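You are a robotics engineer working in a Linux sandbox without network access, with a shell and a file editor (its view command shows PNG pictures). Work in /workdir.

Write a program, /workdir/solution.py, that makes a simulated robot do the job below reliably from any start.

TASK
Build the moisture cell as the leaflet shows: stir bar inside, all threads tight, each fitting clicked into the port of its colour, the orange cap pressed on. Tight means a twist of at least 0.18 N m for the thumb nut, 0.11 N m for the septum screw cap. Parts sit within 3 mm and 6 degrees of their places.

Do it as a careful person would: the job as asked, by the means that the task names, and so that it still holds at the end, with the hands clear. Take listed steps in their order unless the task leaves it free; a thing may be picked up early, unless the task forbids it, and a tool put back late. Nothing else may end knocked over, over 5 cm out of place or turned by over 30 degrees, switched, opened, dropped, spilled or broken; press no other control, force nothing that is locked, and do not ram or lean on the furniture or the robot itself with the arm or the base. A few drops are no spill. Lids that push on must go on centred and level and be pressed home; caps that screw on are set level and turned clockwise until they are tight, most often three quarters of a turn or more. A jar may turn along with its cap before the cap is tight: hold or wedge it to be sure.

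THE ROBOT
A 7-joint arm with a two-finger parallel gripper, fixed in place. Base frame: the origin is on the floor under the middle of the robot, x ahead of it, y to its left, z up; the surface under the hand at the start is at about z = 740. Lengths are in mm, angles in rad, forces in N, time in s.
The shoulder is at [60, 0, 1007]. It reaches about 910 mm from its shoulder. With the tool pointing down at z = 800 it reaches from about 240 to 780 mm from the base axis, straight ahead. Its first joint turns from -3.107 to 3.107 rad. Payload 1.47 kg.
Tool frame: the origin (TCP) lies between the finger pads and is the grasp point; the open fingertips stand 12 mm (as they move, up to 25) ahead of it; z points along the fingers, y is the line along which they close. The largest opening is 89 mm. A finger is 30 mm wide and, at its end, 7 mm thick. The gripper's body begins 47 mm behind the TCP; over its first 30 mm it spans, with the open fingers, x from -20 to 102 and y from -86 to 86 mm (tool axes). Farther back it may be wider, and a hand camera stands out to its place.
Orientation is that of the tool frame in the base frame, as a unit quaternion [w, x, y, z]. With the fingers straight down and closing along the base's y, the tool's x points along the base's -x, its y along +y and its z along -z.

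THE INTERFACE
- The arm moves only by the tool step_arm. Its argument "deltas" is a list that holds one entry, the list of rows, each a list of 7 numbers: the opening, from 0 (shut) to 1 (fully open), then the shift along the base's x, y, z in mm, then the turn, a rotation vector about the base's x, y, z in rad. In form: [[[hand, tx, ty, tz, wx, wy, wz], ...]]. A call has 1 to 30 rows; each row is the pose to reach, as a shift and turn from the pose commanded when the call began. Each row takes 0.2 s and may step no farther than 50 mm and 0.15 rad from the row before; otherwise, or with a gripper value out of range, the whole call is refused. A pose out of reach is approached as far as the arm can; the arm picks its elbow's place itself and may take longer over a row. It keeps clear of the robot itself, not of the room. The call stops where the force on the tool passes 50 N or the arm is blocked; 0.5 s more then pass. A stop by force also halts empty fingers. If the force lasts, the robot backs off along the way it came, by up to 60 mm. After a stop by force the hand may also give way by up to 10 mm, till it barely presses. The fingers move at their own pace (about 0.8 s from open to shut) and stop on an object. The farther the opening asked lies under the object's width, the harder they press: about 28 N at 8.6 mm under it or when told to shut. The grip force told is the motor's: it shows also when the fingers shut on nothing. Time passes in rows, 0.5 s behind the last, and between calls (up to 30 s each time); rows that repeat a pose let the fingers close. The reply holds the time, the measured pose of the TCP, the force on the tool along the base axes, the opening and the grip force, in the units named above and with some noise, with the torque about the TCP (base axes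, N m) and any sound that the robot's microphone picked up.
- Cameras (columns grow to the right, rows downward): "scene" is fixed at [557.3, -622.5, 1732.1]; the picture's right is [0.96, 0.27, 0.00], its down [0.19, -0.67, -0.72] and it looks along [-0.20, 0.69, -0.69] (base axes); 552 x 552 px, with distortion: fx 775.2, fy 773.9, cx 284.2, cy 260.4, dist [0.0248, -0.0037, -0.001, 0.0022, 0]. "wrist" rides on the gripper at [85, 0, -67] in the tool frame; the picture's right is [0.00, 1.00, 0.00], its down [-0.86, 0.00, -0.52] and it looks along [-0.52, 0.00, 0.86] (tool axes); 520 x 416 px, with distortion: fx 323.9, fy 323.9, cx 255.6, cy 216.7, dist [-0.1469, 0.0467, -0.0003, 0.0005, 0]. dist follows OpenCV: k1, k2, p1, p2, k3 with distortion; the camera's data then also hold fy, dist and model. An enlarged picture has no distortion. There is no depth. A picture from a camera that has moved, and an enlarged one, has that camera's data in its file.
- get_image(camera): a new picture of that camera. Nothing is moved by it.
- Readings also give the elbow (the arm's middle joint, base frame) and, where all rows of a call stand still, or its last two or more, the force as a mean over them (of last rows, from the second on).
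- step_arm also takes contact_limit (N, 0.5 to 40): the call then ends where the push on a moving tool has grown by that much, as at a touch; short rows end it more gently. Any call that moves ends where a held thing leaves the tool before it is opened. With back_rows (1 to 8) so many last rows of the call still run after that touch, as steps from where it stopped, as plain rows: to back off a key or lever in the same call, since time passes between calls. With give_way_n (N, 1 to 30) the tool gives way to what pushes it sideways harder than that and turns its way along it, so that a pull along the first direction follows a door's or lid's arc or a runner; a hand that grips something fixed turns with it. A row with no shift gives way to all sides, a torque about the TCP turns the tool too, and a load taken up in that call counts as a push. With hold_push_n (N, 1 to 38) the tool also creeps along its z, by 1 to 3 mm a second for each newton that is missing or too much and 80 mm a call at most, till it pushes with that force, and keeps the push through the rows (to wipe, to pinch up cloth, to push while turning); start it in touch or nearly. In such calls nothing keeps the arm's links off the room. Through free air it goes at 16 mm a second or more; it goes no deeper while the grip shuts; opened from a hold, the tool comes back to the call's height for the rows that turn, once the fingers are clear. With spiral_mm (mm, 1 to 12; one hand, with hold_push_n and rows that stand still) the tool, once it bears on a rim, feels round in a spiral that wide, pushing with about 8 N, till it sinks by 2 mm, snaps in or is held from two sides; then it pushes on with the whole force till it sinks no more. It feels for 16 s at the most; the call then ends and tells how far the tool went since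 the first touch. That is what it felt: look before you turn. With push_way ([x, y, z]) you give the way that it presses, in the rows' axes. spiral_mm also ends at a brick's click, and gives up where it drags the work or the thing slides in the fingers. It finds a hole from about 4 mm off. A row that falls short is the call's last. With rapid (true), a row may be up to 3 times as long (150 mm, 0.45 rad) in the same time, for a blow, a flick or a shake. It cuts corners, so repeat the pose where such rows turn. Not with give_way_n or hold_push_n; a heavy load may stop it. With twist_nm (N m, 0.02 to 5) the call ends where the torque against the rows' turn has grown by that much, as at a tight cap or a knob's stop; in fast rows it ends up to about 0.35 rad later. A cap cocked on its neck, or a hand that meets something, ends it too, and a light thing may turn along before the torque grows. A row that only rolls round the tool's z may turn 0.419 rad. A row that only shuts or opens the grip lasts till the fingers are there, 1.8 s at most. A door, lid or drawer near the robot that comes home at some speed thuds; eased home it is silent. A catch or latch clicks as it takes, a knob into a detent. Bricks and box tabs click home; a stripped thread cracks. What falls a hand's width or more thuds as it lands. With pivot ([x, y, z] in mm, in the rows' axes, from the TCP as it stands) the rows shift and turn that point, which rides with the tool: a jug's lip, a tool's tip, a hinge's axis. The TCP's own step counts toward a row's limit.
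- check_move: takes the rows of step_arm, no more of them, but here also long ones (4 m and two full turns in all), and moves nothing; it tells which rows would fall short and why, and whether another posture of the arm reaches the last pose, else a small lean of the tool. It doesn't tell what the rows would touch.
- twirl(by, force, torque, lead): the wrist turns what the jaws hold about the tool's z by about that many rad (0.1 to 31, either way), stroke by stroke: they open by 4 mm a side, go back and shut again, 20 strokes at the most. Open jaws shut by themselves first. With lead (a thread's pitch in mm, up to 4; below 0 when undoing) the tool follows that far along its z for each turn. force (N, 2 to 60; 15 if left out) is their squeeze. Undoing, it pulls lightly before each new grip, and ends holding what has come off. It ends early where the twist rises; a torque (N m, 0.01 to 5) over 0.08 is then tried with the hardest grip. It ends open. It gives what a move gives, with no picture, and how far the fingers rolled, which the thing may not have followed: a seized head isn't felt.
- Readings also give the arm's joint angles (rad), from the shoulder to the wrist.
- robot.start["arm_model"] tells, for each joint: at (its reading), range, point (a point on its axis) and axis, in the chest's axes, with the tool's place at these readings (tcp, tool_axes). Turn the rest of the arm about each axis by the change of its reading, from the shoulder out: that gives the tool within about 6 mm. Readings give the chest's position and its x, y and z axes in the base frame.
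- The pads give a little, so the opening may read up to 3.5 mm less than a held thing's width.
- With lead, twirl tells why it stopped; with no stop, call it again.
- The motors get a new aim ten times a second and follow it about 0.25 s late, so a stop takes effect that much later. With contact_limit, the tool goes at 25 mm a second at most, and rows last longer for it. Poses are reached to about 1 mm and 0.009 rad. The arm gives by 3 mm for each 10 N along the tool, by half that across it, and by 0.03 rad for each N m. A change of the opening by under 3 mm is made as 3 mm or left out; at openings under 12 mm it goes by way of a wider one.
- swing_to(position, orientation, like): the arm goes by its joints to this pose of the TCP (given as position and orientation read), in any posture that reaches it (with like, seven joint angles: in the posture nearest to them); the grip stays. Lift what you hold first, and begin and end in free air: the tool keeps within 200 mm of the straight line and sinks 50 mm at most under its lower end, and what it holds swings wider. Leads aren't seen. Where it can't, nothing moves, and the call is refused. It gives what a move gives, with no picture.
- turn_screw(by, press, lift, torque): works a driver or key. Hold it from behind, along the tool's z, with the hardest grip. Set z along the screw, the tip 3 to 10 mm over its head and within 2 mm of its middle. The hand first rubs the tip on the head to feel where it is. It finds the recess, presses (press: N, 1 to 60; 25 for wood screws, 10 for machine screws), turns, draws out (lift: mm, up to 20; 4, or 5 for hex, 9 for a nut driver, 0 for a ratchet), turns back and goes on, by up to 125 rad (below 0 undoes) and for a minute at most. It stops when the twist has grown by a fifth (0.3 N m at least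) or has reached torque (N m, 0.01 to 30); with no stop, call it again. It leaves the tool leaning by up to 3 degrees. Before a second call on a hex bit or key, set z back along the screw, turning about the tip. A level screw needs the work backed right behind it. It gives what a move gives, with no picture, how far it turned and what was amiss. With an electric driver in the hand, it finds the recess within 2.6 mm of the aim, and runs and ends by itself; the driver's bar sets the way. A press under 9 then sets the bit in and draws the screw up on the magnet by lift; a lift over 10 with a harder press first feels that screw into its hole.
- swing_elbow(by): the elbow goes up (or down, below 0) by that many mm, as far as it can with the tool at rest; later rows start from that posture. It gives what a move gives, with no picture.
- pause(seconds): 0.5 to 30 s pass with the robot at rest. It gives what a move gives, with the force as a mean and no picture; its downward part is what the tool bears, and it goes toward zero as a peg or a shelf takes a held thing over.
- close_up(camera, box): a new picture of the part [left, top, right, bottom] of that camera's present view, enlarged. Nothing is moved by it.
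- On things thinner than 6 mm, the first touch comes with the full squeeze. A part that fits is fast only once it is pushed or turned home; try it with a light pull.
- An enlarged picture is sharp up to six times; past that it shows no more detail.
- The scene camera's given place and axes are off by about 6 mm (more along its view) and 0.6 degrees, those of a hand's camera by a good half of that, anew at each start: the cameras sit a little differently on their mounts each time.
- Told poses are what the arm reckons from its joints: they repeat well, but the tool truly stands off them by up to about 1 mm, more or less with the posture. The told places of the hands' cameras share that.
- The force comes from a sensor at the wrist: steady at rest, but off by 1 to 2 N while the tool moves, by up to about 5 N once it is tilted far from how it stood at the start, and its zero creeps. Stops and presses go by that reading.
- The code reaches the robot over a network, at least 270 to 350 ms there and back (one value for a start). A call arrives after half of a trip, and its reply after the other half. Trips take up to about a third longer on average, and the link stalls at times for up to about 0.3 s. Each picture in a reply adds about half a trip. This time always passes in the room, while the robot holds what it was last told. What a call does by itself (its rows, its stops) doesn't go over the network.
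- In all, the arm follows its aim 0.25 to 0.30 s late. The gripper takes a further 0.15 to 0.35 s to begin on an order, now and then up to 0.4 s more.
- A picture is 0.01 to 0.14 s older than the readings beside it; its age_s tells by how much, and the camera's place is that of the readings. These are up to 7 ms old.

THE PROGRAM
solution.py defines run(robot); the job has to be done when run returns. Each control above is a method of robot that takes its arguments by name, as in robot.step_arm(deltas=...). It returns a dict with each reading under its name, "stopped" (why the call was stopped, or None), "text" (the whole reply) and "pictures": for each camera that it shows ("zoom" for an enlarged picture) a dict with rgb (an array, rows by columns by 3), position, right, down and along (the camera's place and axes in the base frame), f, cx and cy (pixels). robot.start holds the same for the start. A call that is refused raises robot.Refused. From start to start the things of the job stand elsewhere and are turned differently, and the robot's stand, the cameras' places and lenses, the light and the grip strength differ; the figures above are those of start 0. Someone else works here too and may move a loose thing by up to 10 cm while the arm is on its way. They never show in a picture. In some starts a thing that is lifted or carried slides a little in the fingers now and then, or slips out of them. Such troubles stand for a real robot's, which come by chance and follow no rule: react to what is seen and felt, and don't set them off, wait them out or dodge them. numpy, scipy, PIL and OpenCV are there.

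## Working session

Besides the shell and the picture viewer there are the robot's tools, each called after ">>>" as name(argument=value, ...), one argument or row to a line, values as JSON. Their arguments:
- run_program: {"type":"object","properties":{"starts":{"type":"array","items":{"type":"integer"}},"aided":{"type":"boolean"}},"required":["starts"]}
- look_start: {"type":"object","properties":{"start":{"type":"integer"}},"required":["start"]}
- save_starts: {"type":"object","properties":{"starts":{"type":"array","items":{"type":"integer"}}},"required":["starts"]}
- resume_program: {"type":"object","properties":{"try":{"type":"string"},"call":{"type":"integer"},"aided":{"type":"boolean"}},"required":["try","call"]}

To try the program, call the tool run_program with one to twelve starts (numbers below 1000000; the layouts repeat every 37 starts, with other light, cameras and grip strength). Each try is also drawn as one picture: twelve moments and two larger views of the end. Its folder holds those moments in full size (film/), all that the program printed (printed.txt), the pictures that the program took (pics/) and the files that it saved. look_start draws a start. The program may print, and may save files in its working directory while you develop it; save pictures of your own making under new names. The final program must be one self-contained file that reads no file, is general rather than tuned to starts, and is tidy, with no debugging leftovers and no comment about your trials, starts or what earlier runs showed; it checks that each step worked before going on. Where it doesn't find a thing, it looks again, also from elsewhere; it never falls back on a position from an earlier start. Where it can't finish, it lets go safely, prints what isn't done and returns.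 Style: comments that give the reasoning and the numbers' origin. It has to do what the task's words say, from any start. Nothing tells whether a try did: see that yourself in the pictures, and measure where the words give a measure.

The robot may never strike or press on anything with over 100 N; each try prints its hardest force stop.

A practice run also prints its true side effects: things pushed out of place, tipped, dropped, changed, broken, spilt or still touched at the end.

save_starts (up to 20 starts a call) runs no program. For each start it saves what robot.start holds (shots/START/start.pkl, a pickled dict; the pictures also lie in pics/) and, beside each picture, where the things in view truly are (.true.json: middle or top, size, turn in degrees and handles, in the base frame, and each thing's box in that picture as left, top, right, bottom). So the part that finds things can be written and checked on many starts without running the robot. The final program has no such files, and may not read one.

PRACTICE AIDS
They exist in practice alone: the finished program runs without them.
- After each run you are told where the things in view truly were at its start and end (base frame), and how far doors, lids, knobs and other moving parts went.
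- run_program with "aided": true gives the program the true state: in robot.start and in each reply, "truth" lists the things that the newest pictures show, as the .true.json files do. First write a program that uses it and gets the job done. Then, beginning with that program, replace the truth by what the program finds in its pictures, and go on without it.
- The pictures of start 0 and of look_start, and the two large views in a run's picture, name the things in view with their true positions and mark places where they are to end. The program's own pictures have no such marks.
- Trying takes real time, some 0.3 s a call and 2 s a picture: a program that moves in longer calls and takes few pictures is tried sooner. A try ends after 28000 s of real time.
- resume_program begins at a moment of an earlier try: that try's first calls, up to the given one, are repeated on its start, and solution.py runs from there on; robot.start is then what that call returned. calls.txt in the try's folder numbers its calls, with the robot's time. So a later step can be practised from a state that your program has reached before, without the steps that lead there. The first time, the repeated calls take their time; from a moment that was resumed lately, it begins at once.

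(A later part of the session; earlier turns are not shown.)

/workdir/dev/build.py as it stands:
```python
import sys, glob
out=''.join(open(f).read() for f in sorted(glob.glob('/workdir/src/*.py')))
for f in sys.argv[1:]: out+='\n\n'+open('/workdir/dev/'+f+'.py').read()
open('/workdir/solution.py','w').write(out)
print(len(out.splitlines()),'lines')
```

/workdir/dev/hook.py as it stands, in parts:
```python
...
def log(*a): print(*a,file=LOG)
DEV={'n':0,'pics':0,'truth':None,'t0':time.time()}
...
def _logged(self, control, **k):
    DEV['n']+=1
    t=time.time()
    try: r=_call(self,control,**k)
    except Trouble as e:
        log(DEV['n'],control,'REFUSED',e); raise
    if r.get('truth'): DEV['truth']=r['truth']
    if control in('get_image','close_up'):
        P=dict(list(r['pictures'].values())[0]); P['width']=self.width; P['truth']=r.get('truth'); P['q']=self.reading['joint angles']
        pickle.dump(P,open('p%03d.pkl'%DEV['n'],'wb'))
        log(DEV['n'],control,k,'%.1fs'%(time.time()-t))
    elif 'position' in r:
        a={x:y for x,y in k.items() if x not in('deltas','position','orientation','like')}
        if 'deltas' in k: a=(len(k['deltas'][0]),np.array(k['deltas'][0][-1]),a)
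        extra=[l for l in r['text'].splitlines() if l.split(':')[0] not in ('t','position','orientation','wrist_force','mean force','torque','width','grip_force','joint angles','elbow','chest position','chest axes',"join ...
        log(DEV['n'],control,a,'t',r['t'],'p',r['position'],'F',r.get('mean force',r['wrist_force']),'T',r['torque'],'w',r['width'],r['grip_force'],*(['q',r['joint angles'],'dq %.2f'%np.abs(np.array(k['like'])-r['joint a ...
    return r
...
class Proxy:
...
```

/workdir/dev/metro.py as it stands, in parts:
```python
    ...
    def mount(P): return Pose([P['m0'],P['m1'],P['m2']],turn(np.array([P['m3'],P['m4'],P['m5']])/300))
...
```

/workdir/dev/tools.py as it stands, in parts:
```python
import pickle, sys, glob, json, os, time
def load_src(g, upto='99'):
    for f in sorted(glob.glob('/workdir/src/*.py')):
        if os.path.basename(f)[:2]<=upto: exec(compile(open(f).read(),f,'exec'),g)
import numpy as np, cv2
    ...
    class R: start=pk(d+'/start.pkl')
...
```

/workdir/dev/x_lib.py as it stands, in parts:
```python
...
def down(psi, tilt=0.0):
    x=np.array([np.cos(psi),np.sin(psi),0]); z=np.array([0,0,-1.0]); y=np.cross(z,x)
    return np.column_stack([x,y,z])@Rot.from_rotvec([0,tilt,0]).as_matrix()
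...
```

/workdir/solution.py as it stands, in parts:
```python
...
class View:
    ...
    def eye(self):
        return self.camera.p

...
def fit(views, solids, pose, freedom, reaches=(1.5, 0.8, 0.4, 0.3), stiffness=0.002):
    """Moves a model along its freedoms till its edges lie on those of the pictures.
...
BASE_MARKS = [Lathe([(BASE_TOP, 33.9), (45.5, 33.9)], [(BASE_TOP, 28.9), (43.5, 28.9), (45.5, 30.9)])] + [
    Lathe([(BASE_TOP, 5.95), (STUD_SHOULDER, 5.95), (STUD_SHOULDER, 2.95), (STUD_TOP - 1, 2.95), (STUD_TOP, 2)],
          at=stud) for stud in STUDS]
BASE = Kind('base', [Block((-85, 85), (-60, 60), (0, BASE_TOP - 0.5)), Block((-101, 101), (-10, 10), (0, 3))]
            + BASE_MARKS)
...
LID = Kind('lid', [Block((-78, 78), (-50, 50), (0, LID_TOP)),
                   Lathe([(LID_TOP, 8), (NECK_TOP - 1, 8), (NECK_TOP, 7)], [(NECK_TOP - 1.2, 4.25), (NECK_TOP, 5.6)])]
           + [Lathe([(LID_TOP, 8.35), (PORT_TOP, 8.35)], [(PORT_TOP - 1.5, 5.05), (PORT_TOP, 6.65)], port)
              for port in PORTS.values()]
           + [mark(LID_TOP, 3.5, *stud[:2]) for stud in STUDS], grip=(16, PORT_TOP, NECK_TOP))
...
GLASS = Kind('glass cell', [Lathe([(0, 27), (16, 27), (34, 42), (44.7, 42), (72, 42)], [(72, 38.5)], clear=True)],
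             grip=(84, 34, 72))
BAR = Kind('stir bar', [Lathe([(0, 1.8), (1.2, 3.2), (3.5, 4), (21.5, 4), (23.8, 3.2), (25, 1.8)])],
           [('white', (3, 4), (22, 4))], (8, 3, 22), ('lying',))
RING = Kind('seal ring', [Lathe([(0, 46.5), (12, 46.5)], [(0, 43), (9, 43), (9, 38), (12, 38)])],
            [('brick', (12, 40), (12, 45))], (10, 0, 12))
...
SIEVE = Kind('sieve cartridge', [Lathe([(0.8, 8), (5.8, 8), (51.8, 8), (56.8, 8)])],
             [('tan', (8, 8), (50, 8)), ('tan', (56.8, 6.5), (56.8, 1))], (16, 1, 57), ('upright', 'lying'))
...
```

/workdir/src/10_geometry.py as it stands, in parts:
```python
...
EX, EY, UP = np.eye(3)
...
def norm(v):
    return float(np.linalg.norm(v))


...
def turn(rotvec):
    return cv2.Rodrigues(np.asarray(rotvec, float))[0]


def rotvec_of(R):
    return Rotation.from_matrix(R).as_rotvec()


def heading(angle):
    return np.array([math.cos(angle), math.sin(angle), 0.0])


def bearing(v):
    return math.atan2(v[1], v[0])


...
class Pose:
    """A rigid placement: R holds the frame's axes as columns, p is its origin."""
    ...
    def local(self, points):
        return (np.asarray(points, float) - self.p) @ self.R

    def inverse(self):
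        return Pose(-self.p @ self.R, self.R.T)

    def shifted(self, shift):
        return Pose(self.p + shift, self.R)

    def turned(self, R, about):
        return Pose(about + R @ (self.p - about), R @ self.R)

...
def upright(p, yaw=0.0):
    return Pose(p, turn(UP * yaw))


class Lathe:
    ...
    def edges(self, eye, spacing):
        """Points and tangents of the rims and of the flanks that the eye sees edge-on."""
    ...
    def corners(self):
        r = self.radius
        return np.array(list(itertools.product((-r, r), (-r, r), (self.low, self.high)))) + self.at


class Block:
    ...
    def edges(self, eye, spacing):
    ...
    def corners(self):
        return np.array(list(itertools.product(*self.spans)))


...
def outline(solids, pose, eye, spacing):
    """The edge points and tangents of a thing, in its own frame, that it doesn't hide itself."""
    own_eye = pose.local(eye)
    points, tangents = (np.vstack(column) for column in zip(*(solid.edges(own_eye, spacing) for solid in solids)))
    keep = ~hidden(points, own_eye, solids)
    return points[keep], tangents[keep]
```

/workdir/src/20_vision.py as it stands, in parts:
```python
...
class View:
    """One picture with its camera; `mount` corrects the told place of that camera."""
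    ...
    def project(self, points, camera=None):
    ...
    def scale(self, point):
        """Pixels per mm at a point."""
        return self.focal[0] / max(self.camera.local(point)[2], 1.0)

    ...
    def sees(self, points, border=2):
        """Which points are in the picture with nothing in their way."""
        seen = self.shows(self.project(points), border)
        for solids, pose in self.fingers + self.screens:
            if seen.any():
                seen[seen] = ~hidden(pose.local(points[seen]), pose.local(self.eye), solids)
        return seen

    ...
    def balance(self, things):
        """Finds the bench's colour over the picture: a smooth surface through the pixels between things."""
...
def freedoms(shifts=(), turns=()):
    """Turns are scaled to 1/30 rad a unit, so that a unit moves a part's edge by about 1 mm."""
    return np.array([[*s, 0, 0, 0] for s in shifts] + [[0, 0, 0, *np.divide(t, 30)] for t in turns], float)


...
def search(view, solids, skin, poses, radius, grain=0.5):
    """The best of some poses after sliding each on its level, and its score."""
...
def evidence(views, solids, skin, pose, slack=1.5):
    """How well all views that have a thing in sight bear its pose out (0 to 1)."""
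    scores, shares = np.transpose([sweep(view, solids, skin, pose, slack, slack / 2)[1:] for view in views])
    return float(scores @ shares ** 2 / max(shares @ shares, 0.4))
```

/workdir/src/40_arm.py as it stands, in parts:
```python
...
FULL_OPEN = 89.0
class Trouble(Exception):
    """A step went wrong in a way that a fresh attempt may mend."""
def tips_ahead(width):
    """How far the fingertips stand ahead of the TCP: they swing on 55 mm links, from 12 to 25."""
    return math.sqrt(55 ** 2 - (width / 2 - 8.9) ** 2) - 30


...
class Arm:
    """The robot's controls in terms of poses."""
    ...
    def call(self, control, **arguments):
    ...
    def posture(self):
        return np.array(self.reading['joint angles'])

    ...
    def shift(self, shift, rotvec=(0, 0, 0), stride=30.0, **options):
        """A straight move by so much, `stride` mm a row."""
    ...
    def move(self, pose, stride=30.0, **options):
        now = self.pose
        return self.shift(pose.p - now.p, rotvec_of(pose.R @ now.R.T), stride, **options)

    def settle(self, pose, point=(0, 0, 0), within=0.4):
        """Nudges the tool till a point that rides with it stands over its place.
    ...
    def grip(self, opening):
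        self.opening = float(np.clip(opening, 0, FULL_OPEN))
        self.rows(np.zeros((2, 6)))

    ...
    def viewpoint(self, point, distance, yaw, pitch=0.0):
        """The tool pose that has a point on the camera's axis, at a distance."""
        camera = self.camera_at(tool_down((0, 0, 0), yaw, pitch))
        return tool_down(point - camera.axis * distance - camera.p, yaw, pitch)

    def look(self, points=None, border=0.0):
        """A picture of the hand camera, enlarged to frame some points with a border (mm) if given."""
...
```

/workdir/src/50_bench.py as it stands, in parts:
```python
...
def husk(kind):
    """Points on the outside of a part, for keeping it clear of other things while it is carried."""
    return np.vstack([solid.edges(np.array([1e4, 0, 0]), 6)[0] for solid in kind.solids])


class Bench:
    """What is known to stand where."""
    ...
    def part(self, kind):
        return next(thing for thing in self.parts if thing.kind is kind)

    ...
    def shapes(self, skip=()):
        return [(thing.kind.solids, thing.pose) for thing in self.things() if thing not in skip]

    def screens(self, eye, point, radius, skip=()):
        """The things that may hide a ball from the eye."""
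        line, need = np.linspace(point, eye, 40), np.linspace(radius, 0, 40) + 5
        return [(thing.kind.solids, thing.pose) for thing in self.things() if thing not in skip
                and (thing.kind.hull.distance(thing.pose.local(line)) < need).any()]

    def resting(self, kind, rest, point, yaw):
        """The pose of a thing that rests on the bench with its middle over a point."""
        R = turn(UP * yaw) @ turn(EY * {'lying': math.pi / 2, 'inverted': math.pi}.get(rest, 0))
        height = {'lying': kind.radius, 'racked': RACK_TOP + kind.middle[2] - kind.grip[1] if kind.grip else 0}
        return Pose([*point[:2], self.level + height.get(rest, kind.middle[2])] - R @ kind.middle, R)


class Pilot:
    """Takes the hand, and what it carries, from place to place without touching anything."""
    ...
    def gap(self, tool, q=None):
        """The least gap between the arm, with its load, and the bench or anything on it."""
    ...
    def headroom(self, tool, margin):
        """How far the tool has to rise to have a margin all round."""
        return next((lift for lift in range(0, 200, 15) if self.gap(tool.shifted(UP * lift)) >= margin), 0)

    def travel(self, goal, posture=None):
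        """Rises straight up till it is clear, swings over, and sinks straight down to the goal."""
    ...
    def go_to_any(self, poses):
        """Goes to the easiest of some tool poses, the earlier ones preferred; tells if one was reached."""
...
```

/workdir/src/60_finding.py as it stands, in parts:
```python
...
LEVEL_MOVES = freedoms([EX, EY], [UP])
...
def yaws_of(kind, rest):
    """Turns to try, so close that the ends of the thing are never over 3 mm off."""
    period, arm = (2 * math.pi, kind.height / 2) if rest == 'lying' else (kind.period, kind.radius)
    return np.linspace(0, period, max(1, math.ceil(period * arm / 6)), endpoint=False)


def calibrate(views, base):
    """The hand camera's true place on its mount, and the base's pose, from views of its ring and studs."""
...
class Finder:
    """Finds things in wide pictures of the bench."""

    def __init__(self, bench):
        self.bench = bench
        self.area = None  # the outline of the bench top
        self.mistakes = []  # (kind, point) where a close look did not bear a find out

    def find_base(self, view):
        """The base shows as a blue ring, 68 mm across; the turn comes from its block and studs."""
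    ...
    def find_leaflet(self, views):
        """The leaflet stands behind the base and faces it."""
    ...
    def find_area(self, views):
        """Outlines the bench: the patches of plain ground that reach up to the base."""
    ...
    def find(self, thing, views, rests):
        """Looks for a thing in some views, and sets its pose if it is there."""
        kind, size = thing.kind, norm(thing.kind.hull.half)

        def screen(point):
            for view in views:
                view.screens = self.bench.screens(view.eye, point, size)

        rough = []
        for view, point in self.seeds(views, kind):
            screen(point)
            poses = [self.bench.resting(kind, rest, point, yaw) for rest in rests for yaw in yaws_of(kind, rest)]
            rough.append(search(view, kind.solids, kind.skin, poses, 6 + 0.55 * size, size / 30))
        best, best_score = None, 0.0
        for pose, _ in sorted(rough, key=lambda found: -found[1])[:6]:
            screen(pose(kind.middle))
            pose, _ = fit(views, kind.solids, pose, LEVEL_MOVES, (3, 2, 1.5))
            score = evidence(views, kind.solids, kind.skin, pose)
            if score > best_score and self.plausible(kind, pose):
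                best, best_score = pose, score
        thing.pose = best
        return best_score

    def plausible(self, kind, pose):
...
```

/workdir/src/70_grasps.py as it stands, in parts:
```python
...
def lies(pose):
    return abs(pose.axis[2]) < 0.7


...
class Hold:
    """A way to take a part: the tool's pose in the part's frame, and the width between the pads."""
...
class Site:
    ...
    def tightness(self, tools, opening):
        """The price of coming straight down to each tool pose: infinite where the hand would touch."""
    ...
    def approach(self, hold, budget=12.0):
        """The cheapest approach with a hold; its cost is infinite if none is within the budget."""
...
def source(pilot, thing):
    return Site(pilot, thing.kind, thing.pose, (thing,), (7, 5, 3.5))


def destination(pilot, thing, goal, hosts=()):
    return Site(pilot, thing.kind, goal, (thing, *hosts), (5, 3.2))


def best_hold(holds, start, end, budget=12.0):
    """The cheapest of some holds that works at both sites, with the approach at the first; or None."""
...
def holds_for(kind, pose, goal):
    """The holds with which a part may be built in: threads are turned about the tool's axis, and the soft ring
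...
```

```bash
cd /workdir && cat > src/80_eyes.py <<'E'


# ---------------------------------------------------------------- looking

SHIFTS = freedoms(np.eye(3))
LEVEL_SHIFTS = freedoms([EX, EY])


class Eyes:
    """Takes the hand camera round, and keeps the bench's record true."""

    def __init__(self, pilot):
        self.pilot, self.arm, self.bench = pilot, pilot.arm, pilot.bench
        self.finder = Finder(self.bench)
        self.bench_colour = None

    def wide_view(self, point, yaws, distance=450):
        """The bench round a point, with wide open fingers; None if no such view is in reach."""
        self.arm.grip(FULL_OPEN)
        # With a pitch of 0.54 the camera looks straight down.
        poses = [self.arm.viewpoint(point, distance, yaw, pitch) for yaw in yaws for pitch in (0.54, 0.35, 0.7, 0.15)]
        return self.arm.look() if self.pilot.go_to_any(poses) else None

    def wide_views(self, stations, aside=0.0):
        """Views of places given in the base's frame, taken from the nearer end of the row on."""
        base = self.bench.base.pose
        points = [base([x, y, 0]) for x, y in stations]
        if norm(points[-1] - self.arm.pose.p) < norm(points[0] - self.arm.pose.p):
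            points.reverse()
        views = [self.wide_view(point, [base.yaw + math.pi / 2 + aside]) for point in points]
        return [view for view in views if view]

    def first_glances(self):
        yield View(self.arm.robot.start['pictures']['scene'])
        shoulder = self.arm.linkage.shoulder * [1, 1, 0] + UP * self.bench.level
        for way in bearing(self.arm.pose.p - shoulder) + np.array([0, 0.7, -0.7, -1.4, -2.1]):
            if view := self.wide_view(shoulder + heading(way) * 480, [way], 480):
                yield view
                yield View(self.arm.call('get_image', camera='scene')['pictures']['scene'])

    def get_bearings(self):
        """Finds the base and the leaflet, calibrates the hand camera on the base, and finds all else."""
        arm, bench = self.arm, self.bench
        bench.base.pose = next(filter(None, map(self.finder.find_base, self.first_glances())), None)
        if bench.base.pose is None:
            raise Trouble('the base was not found')
        # The fingers hide all but the middle 240 mm of the near side, so the stations are 220 apart.
        views = self.wide_views([(x, -35) for x in (-330, -110, 110, 330)])
        if len(views) < 2:
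            raise Trouble('the bench could not be surveyed')
        base = bench.base.pose
        nearest = min(views, key=lambda view: norm(view.eye - base.p))
        guesses = [base.turned(turn(UP * yaw), base.p) for yaw in (-0.04, 0, 0.04)]
        base = fit([nearest], BASE.solids, search(nearest, BASE.solids, None, guesses, 35)[0], LEVEL_MOVES, (4, 2))[0]
        bench.base.pose = base
        self.finder.find_leaflet(views)
        arm.mount, bench.base.pose, agreement = calibrate(views + self.views_round_base(), base)
        if agreement < 0.5:
            raise Trouble('the hand camera could not be calibrated')
        bench.level = bench.base.pose.p[2] - 0.5  # the base's ring and studs give its height to about this much
        self.finder.find_leaflet(views)
        for view in views:
            view.balance(bench.shapes())
        self.bench_colour = np.median([np.median(view.bench_colour.reshape(-1, 3), axis=0) for view in views], axis=0)
        self.finder.find_area(views)
        things = bench.parts[:10] + bench.stands + bench.parts[10:]
        self.identify(things, views, 1)
        self.search_bench(things, views)

    def views_round_base(self):
        """Close views of the base's ring and studs from all sides, upright and leaning."""
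        arm, base = self.arm, self.bench.base.pose
        marks = base(np.vstack([solid.corners() for solid in BASE_MARKS]))
        outward = bearing(base.p - arm.linkage.shoulder)
        return [arm.look(marks, 15) for aside, pitch in ((-2.4, 0.1), (-1.4, 0.8), (0, 0.1), (1.4, 0.8), (2.4, 0.1))
                if self.pilot.go_to_any([arm.viewpoint(base([0, 10, 75]), distance, outward + aside, pitch)
                                         for distance in (215, 250, 290)])]

    def identify(self, things, views, ways=3):
        """Looks in some views for those of the things that are missing, resting in up to so many ways."""
        for thing in things:
            if thing.pose is None:
                self.finder.find(thing, views, thing.kind.rests[:max(ways, 2 * (thing.kind is SIEVE))])

    def search_bench(self, things, views=()):
        """Goes over the bench from other sides till none of the things is missing."""
        views = list(views)
        for stations, aside in (([(x, -110) for x in (-400, -200, 0, 200, 400)], 0.0),
                                ([(x, 110) for x in (-330, -110, 110, 330)], 0.5),
                                ([(x, 0) for x in (-420, -210, 0, 210, 420)], -0.7)):
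            if all(thing.pose for thing in things):
                return
            fresh = self.wide_views(stations, aside)
            for view in fresh:
                view.balance(self.bench.shapes())
            views = views[-4:] + fresh
            self.identify(things, views)

    def find_again(self, thing):
        """Looks for a thing that isn't where it was: first round that place, then all over the bench."""
        if thing.pose:
            point, thing.pose = thing.middle * [1, 1, 0] + UP * self.bench.level, None
            outward = bearing(point - self.arm.linkage.shoulder)
            if view := self.wide_view(point, outward + np.array([0, 0.8, -0.8]), 380):
                view.balance(self.bench.shapes())
                self.identify([thing], [view])
        self.search_bench([thing])
        if thing.pose is None:
            raise Trouble(f'the {thing.kind.name} was not found')

    def close_up(self, points, border, skip):
        """An enlarged picture of some points, with all things but those to skip as screens."""
        view = self.arm.look(points, border)
        view.bench_colour = self.bench_colour
        middle = np.mean(points, axis=0)
        view.screens = self.bench.screens(view.eye, middle, np.linalg.norm(points - middle, axis=1).max(), skip)
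        return view

    def inspect(self, thing):
        """Measures a loose part from close by; gives its pose, or None if it isn't within 12 mm."""
        kind, pose = thing.kind, thing.pose
        view = self.close_up(pose(husk(kind)), 18, (thing,))
        view.balance(self.bench.shapes())
        turns = lies(pose) or kind.period
        guesses = [pose.turned(turn(UP * yaw), thing.middle) for yaw in (np.linspace(-0.24, 0.24, 9) if turns else [0])]
        pose, _ = search(view, kind.solids, kind.skin, guesses, 12, 0.35)
        pose, share = fit([view], kind.solids, pose, LEVEL_MOVES if turns else LEVEL_SHIFTS)
        score = evidence([view], kind.solids, kind.skin, pose, 0.8)
        note('inspect', kind.name, pose.p - thing.pose.p, share, score, show=(view, kind.solids, pose))
        return pose if score > 0.2 else None

    def sight(self, solids, pose, view, radius=3.0):
        """Where a fixed thing appears in a picture: the arm's own error differs from posture to posture."""
        found, _ = search(view, solids, None, [pose], radius, 0.3)
        found, share = fit([view], solids, found, SHIFTS, (1.0, 0.6, 0.4, 0.3), (0.01, 0.01, 3))
        note('sight', found.p - pose.p, share, show=(view, solids, found))
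        return found, share

    def in_hand(self, view):
        """The carried part's pose in tool axes as a picture shows it, and how well its edges fit.

        The pads keep it in their middle plane, so it can only slide and swing in that."""
        kind, tool = self.pilot.carried.kind, view.tool
        x, y, z = tool.R.T
        pose, share = fit([view], kind.solids, tool * self.pilot.seat, freedoms([x, z], [y]), (2.5, 1.5, 0.8, 0.4, 0.3), 0.3)
        note('in hand', (tool.inverse() * pose)(kind.middle) - self.pilot.seat(kind.middle),
             rotvec_of((tool.inverse() * pose).R @ self.pilot.seat.R.T), share, show=(view, kind.solids, pose))
        return tool.inverse() * pose, share
E
cat > src/85_hands.py <<'E'


# ---------------------------------------------------------------- handling

class Hands:
    """Takes parts up, brings them to their places, and presses and screws them home."""

    def __init__(self, eyes):
        self.eyes, self.pilot, self.arm, self.bench = eyes, eyes.pilot, eyes.arm, eyes.bench
        self.hold = None

    @property
    def load(self):
        """The pose of the carried part."""
        return self.arm.pose * self.pilot.seat

    def feel_down(self, distance, limit=4.0, stride=5.0):
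        """Sinks till it has gone so far or the push has grown by the limit; gives how much was left to go."""
        end = self.arm.pose.p[2] - distance
        self.arm.shift(-UP * distance, stride=stride, contact_limit=limit)
        return self.arm.pose.p[2] - end

    def take(self, thing, hold, taking):
        """Grasps a part after a close look at it. If it has moved, records that and tells so with False."""
        arm, pilot = self.arm, self.pilot
        thing.pose = taking.pose
        arm.grip(taking.opening)
        tool = thing.pose * hold.tool
        above = tool.shifted(UP * pilot.headroom(tool, 10))
        lookouts = [above.shifted(-tool.axis * back) for back in (30, 15, 0)]
        postures, awkward = arm.linkage.inverse(lookouts, taking.posture)
        k = next((k for k in (0, 1) if awkward[k] < np.inf and pilot.gap(lookouts[k], postures[k]) > 8), 2)
        pilot.travel(lookouts[k], postures[k])
        pose = self.eyes.inspect(thing)
        if pose is None:
            self.eyes.find_again(thing)
            return False
        moved = np.linalg.norm(pose(husk(thing.kind)) - thing.pose(husk(thing.kind)), axis=1).max()
        thing.pose, tool = pose, pose * hold.tool
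        if moved > 4 or (moved > 1.2 and np.isinf(source(pilot, thing).tightness([tool], taking.opening)[0])):
            return False
        self.close_on(thing, hold, tool, above.p[2] - tool.p[2])
        return True

    def close_on(self, thing, hold, tool, height):
        """Comes down from a height to a tool pose, and shuts the fingers on the part there."""
        arm, tip = self.arm, UP * tips_ahead(hold.width)
        arm.move(tool.shifted(UP * height))
        arm.settle(tool.shifted(UP * height), tip, 0.7)
        left = self.feel_down(arm.pose.p[2] - tool.p[2])
        if left > 2.5:
            raise Trouble(f'the fingers met something on their way to the {thing.kind.name}')
        arm.settle(tool.shifted(UP * max(left, 0)), tip, 0.7)
        arm.grip(max(hold.width - 10, 0) if hold.width > 22 else 0)
        if not -4.5 < arm.width - hold.width < 2:
            arm.grip(hold.width + 10)
            raise Trouble(f'the fingers did not close on the {thing.kind.name}')
        # Shutting has drawn the part into the middle between the pads.
        seat = arm.pose.inverse() * thing.pose
        anchor = hold.tool(tip)
        self.pilot.carried, self.pilot.seat, self.hold = thing, seat.shifted(-EY * seat(anchor)[1]), hold
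        thing.pose = None
        self.eyes.in_hand(self.eyes.close_up(self.load(husk(thing.kind)), 8, ()))

    def hover(self, goal, hosts, height):
        """Carries the part to a height over its goal; gives the goal as spun for that, and the approach."""
        pilot, thing = self.pilot, self.pilot.carried
        hold = Hold(pilot.seat.inverse(), self.hold.width, 0)
        placing = destination(pilot, thing, goal, hosts).approach(self.hold)
        if placing.pose is None:
            raise Trouble(f'there is no room to set the {thing.kind.name} down')
        tool = (placing.pose * hold.tool).shifted(UP * height)
        (posture,), _ = self.arm.linkage.inverse([tool], placing.posture)
        pilot.travel(tool, posture)
        return placing

    def aim(self, goal, height, point=(0, 0, 0)):
        """Brings the carried part exactly over its goal."""
        tool = goal.shifted(UP * height) * self.pilot.seat.inverse()
        self.arm.move(tool, 15)
        self.arm.settle(tool, self.pilot.seat(point), 0.3)

    def let_go(self, opening):
        thing, pose = self.pilot.carried, self.load
        self.arm.grip(opening)
        thing.pose, self.pilot.carried = pose, None
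E
python - <<'E'
s=open('/workdir/src/60_finding.py').read()
s=s.replace('''        thing.pose = best
        return best_score
''','''        # Clear glass, and parts that stand half hidden in the rack, show fewer of their edges.
        thing.pose = best if best_score > (0.25 if kind is GLASS or 'racked' in rests else 0.35) else None
        note('find', kind.name, best_score)
''')
s=s.replace("poses = [self.bench.resting(kind, rest, point, yaw) for rest in rests for yaw in yaws_of(kind, rest)]","poses = [self.bench.resting(kind, rest, point, self.bench.base.pose.yaw + yaw)\n                     for rest in rests for yaw in yaws_of(kind, rest)]")
open('/workdir/src/60_finding.py','w').write(s)
s=open('/workdir/dev/hook.py').read()
s+='''
def note(*a,show=None):
    log('#',*[round(x,2) if isinstance(x,float) else x for x in a])
    if show:
        view,solids,pose=show
        f='o%03d.png'%DEV['n']
        im=cv2.imread(f) if os.path.exists(f) else np.ascontiguousarray(view.rgb[...,::-1].clip(0,255).astype(np.uint8))
        P,T=outline(solids,pose,view.eye,4/view.scale(pose.p)); P=P[view.sees(pose(P))]
        for u in view.project(pose(P)): cv2.circle(im,(int(u[0]*8),int(u[1]*8)),5,(0,255,0),-1,cv2.LINE_AA,3)
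        cv2.imwrite(f,im)
NAMES={'cell stir bar':'stir bar','cell lid':'lid','platinum electrode':'electrode','drying tube cap':'orange cap'}
def truth_of(thing,bench):
    T=[t for t in DEV['truth'] or [] if NAMES.get(t['name'],t['name'])==thing.kind.name]
    return [(bench.base.pose.local(t['centre']),t['tilt'],t['yaw']) for t in T]
def save_state(job,tag):
    b=job.bench; every=[b.base,b.leaflet]+b.stands+b.parts
    pickle.dump(dict(poses=[(t.pose and (t.pose.p,t.pose.R),t.fitted) for t in every],level=b.level,mount=(job.arm.mount.p,job.arm.mount.R),area=job.eyes.finder.area,colour=job.eyes.bench_colour,opening=job.arm.opening,start=DEV['start'],n=DEV['n']),open('state_%s.pkl'%tag,'wb'))
    log('=== STATE',tag,'call',DEV['n'])
def load_state(job,S):
    b=job.bench; every=[b.base,b.leaflet]+b.stands+b.parts
    for t,(p,f) in zip(every,S['poses']): t.pose=p and Pose(*p); t.fitted=f
    b.level=S['level']; job.arm.mount=Pose(*S['mount']); job.eyes.finder.area=S['area']; job.eyes.bench_colour=S['colour']; job.arm.opening=S['opening']; DEV['n']=S['n']
'''
s=s.replace("log(DEV['n'],control,'REFUSED',e); raise","DEV['n']-=1; log(DEV['n'],control,'REFUSED',e); raise")
open('/workdir/dev/hook.py','w').write(s)
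s=open('/workdir/dev/tools.py').read()
s=s.replace("def load_src(g, upto='99'):\n","def load_src(g, upto='99'):\n    g.setdefault('note',lambda *a,**k:None)\n")
open('/workdir/dev/tools.py','w').write(s)
E
cat > dev/x1.py <<'E'
class J: pass
def begin(robot,state=None):
    j=J()
    S=state and pickle.load(open('/workdir/runs/%s.pkl'%state,'rb'))
    DEV['start']=S['start'] if S else robot.start
    j.arm=Arm(Proxy(robot,DEV['start'])); j.bench=Bench(j.arm.linkage.shoulder); j.pilot=Pilot(j.arm,j.bench); j.eyes=Eyes(j.pilot); j.hands=Hands(j.eyes)
    if S:
        load_state(j,S)
        if 'position' in robot.start: j.arm.reading=robot.start
        else: j.arm.call('pause',seconds=0.5)
    return j
def fetch(j,thing,goal,hosts=()):
    for k in range(4):
        plan=best_hold(holds_for(thing.kind,thing.pose,goal),source(j.pilot,thing),destination(j.pilot,thing,goal,hosts))
        log('plan',thing.kind.name,plan and (plan[0].cost,plan[1].cost,plan[0].tool.axis,plan[0].tool(UP*tips_ahead(plan[0].width))))
        if j.hands.take(thing,*plan): return
def put(j,thing,goal,host,entry,hosts=(),solids=None,frame=None,over=2):
    H=j.hands; fetch(j,thing,goal,hosts)
    placing=H.hover(goal,hosts,entry+15); goal=placing.pose
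    pts=np.vstack([H.load(husk(thing.kind)),goal(husk(thing.kind))])
    view=j.eyes.close_up(pts,15,(host,))
    seat,share=j.eyes.in_hand(view)
    view.screens.append((thing.kind.solids,H.load))
    found,share=j.eyes.sight(solids or host.kind.solids,host.pose,view)
    log('truth',truth_of(thing,j.bench),j.bench.base.pose.local(H.load(thing.kind.middle)))
    if share>0.3: goal=goal.shifted((found.p-host.pose.p)*[1,1,0])
    H.aim(goal,entry+3)
    left=H.feel_down(entry+3+over,4,2.5)
    log('left',left-over)
    return placing,goal
def done(j,thing,placing,tag):
    j.hands.let_go(placing.opening); j.arm.shift(UP*50)
    view=j.eyes.close_up(thing.pose(husk(thing.kind)),20,(thing,))
    j.eyes.sight(thing.kind.solids,thing.pose,view)
    log('truth',truth_of(thing,j.bench),j.bench.base.pose.local(thing.middle))
    j.arm.shift(UP*10); thing.fitted=True; save_state(j,tag)
E
cat > dev/x2.py <<'E'
def run(robot):
    j=begin(robot); j.eyes.get_bearings(); j.arm.shift(UP*1); save_state(j,'0')
    b=j.bench; B=b.base.pose
    g=b.part(GLASS); pl,goal=put(j,g,B*upright([0,0,35]),b.base,10.5,solids=BASE_MARKS); done(j,g,pl,'glass')
    t=b.part(BAR); pl,goal=put(j,t,B*Pose([-12.5,0,35+4+26],turn(EY*math.pi/2)),g,46,(g,),over=0); done(j,t,pl,'bar')
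    t.pose=t.pose.shifted(-UP*23)
    t=b.part(RING); pl,goal=put(j,t,B*upright([0,0,98]),g,9,(g,)); done(j,t,pl,'ring')
    t=b.part(LID); pl,goal=put(j,t,B*upright([0,0,110]),b.base,19.2,solids=BASE_MARKS); done(j,t,pl,'lid')
E
python dev/build.py hook x1 x2
```

```text
1735 lines
```

>>> run_program(
  starts=[0,4,9,10],
  aided=true,
)

```text
start 0: the program ran to its end; ended at 208 s after 117 calls; force stops 0; side effects: none; picture: runs/010_start0/film.png
truly, at the start (base frame, mm): glass cell middle [275.0, 526.0, 776.0], turned 127.0 degrees; cell stir bar middle [179.0, 551.0, 744.0], turned -128.0 degrees; seal ring middle [132.0, 706.0, 746.0], turned -159.0 degrees; cell lid middle [218.0, 284.0, 754.0], turned -63.0 degrees; septum middle [116.0, 377.0, 748.0], turned -105.0 degrees; sieve cartridge middle [505.0, 352.0, 769.0], turned -48.0 degrees; thumb nut middle [340.0, 176.0, 748.0], turned 20.0 degrees; thumb nut middle [244.0, 425.0, 748.0], turned -157.0 degrees; septum screw cap middle [36.0, 594.0, 750.0], turned 139.0 degrees; platinum electrode middle [589.0, 323.0, 798.0], turned -58.0 degrees; dosing tip middle [642.0, 238.0, 795.0], turned -58.0 degrees; drain tube middle [615.0, 280.0, 795.0], turned -58.0 degrees; port stopper middle [358.0, 251.0, 748.0], turned -73.0 degrees; drying tube middle [493.0, -2.0, 750.0], turned 42.0 degrees; drying tube cap middle [419.0, 204.0, 753.0], turned 132.0 degrees; septum stand middle [129.0, 497.0, 747.0], turned -45.0 degrees
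truly, at the end (base frame, mm): glass cell middle [373.0, 374.0, 811.0], turned 123.0 degrees; cell stir bar middle [386.0, 375.0, 783.0], turned 47.0 degrees; cell lid middle [373.0, 372.0, 864.0], turned -45.0 degrees; septum middle [116.0, 377.0, 748.0], turned -105.0 degrees; sieve cartridge middle [505.0, 352.0, 769.0], turned -48.0 degrees; thumb nut middle [340.0, 176.0, 748.0], turned 20.0 degrees; thumb nut middle [244.0, 425.0, 748.0], turned -157.0 degrees; septum screw cap middle [36.0, 594.0, 750.0], turned 139.0 degrees; platinum electrode middle [589.0, 323.0, 798.0], turned -58.0 degrees; dosing tip middle [642.0, 238.0, 795.0], turned -58.0 degrees; drain tube middle [615.0, 280.0, 795.0], turned -58.0 degrees; port stopper middle [358.0, 251.0, 748.0], turned -73.0 degrees; drying tube middle [493.0, -2.0, 750.0], turned 42.0 degrees; drying tube cap middle [419.0, 204.0, 753.0], turned 132.0 degrees; moisture cell leaflet middle [523.0, 618.0, 873.0], turned -49.0 degrees; electrode holder stand middle [615.0, 280.0, 772.0], turned -58.0 degrees

start 4: the program ran to its end; ended at 204 s after 119 calls; force stops 0; side effects: none; picture: runs/010_start4/film.png
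truly, at the start (base frame, mm): glass cell middle [390.0, 544.0, 776.0], turned 160.0 degrees; cell stir bar middle [373.0, 423.0, 744.0], turned 40.0 degrees; seal ring middle [155.0, 633.0, 746.0], turned 76.0 degrees; cell lid middle [384.0, 209.0, 754.0], turned 111.0 degrees; septum middle [172.0, 413.0, 748.0], turned -64.0 degrees; sieve cartridge middle [698.0, -23.0, 769.0], turned -7.0 degrees; thumb nut middle [209.0, 354.0, 748.0], turned -41.0 degrees; thumb nut middle [-1.0, 482.0, 748.0], turned -49.0 degrees; septum screw cap middle [269.0, 368.0, 750.0], turned -61.0 degrees; platinum electrode middle [673.0, 202.0, 798.0], turned -27.0 degrees; dosing tip middle [762.0, 156.0, 795.0], turned -27.0 degrees; drain tube middle [718.0, 179.0, 795.0], turned -27.0 degrees; port stopper middle [715.0, 40.0, 748.0], turned -118.0 degrees; drying tube middle [658.0, 300.0, 750.0], turned 173.0 degrees; drying tube cap middle [573.0, 0.0, 753.0], turned 46.0 degrees; septum stand middle [235.0, 462.0, 747.0], turned -45.0 degrees
truly, at the end (base frame, mm): glass cell middle [479.0, 339.0, 811.0], turned 162.0 degrees; cell lid middle [479.0, 339.0, 864.0], turned -45.0 degrees; septum middle [172.0, 413.0, 748.0], turned -64.0 degrees; sieve cartridge middle [698.0, -23.0, 769.0], turned -7.0 degrees; thumb nut middle [209.0, 354.0, 748.0], turned -41.0 degrees; thumb nut middle [-1.0, 482.0, 748.0], turned -49.0 degrees; septum screw cap middle [269.0, 368.0, 750.0], turned -61.0 degrees; platinum electrode middle [673.0, 202.0, 798.0], turned -27.0 degrees; dosing tip middle [762.0, 156.0, 795.0], turned -27.0 degrees; drain tube middle [718.0, 179.0, 795.0], turned -27.0 degrees; port stopper middle [715.0, 40.0, 748.0], turned -118.0 degrees;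 drying tube middle [658.0, 300.0, 750.0], turned 173.0 degrees; drying tube cap middle [573.0, 0.0, 753.0], turned 46.0 degrees; moisture cell leaflet middle [632.0, 571.0, 873.0], turned -48.0 degrees; sieve stand middle [490.0, 80.0, 753.0], turned -45.0 degrees; electrode holder stand middle [718.0, 179.0, 772.0], turned -27.0 degrees

start 9: the program ran to its end; ended at 221 s after 128 calls; force stops 0; side effects: none; picture: runs/010_start9/film.png
truly, at the start (base frame, mm): glass cell middle [370.0, 560.0, 776.0], turned 98.0 degrees; cell stir bar middle [152.0, 573.0, 744.0], turned 20.0 degrees; seal ring middle [226.0, 691.0, 746.0], turned 17.0 degrees; cell lid middle [348.0, 353.0, 754.0], turned -57.0 degrees; septum middle [237.0, 329.0, 748.0], turned -90.0 degrees; sieve cartridge middle [459.0, 254.0, 769.0], turned -134.0 degrees; thumb nut middle [70.0, 586.0, 748.0], turned -171.0 degrees; thumb nut middle [149.0, 505.0, 748.0], turned 96.0 degrees; septum screw cap middle [213.0, 406.0, 750.0], turned 21.0 degrees; platinum electrode middle [670.0, 331.0, 798.0], turned -63.0 degrees; dosing tip middle [716.0, 242.0, 795.0], turned -63.0 degrees; drain tube middle [693.0, 286.0, 795.0], turned -63.0 degrees; port stopper middle [366.0, 212.0, 748.0], turned -151.0 degrees; drying tube middle [605.0, 329.0, 750.0], turned -3.0 degrees; drying tube cap middle [565.0, 76.0, 753.0], turned -149.0 degrees; septum stand middle [235.0, 532.0, 747.0], turned -45.0 degrees
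truly, at the end (base frame, mm): glass cell middle [479.0, 408.0, 811.0], turned 92.0 degrees; cell lid middle [479.0, 409.0, 864.0], turned -45.0 degrees; septum middle [237.0, 329.0, 748.0], turned -90.0 degrees; sieve cartridge middle [459.0, 254.0, 769.0], turned -134.0 degrees; thumb nut middle [149.0, 505.0, 748.0], turned 96.0 degrees; septum screw cap middle [213.0, 406.0, 750.0], turned 21.0 degrees; platinum electrode middle [670.0, 331.0, 798.0], turned -63.0 degrees; dosing tip middle [716.0, 242.0, 795.0], turned -63.0 degrees; drain tube middle [693.0, 286.0, 795.0], turned -63.0 degrees; port stopper middle [366.0, 212.0, 748.0], turned -151.0 degrees; drying tube middle [605.0, 329.0, 750.0], turned -3.0 degrees; drying tube cap middle [565.0, 76.0, 753.0], turned -149.0 degrees; stopper stand middle [595.0, 236.0, 754.0], turned -63.0 degrees; electrode holder stand middle [693.0, 286.0, 772.0], turned -63.0 degrees; moisture cell leaflet middle [654.0, 644.0, 873.0], turned -44.0 degrees; sieve stand middle [490.0, 151.0, 753.0], turned -45.0 degrees

start 10: the program ran to its end; ended at 209 s after 127 calls; force stops 0; side effects: none; picture: runs/010_start10/film.png
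truly, at the start (base frame, mm): glass cell middle [400.0, 443.0, 776.0], turned 44.0 degrees; cell stir bar middle [107.0, 481.0, 744.0], turned 88.0 degrees; seal ring middle [337.0, 583.0, 746.0], turned -37.0 degrees; cell lid middle [379.0, 179.0, 754.0], turned -50.0 degrees; septum middle [341.0, 374.0, 748.0], turned 150.0 degrees; sieve cartridge middle [739.0, -95.0, 769.0], turned -118.0 degrees; thumb nut middle [148.0, 353.0, 748.0], turned -100.0 degrees; thumb nut middle [209.0, 317.0, 748.0], turned 111.0 degrees; septum screw cap middle [10.0, 457.0, 750.0], turned -172.0 degrees; platinum electrode middle [686.0, 109.0, 798.0], turned -53.0 degrees; dosing tip middle [747.0, 29.0, 795.0], turned -53.0 degrees; drain tube middle [717.0, 69.0, 795.0], turned -53.0 degrees; port stopper middle [637.0, -71.0, 748.0], turned -16.0 degrees; drying tube middle [656.0, 242.0, 750.0], turned 78.0 degrees; drying tube cap middle [589.0, 190.0, 753.0], turned -122.0 degrees; septum stand middle [235.0, 391.0, 747.0], turned -45.0 degrees
truly, at the end (base frame, mm): glass cell middle [479.0, 267.0, 811.0], turned 74.0 degrees; cell lid middle [479.0, 266.0, 864.0], turned -45.0 degrees; septum middle [341.0, 374.0, 748.0], turned 150.0 degrees; sieve cartridge middle [739.0, -95.0, 769.0], turned -118.0 degrees; thumb nut middle [148.0, 353.0, 748.0], turned -100.0 degrees; thumb nut middle [209.0, 317.0, 748.0], turned 111.0 degrees; septum screw cap middle [10.0, 457.0, 750.0], turned -172.0 degrees; platinum electrode middle [686.0, 109.0, 798.0], turned -53.0 degrees; dosing tip middle [747.0, 29.0, 795.0], turned -53.0 degrees; drain tube middle [717.0, 69.0, 795.0], turned -53.0 degrees; port stopper middle [637.0, -71.0, 748.0], turned -16.0 degrees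; drying tube middle [656.0, 242.0, 750.0], turned 78.0 degrees; drying tube cap middle [589.0, 190.0, 753.0], turned -122.0 degrees; sieve stand middle [490.0, 9.0, 753.0], turned -45.0 degrees; moisture cell leaflet middle [673.0, 510.0, 873.0], turned -48.0 degrees; septum stand middle [235.0, 391.0, 747.0], turned -45.0 degrees
```

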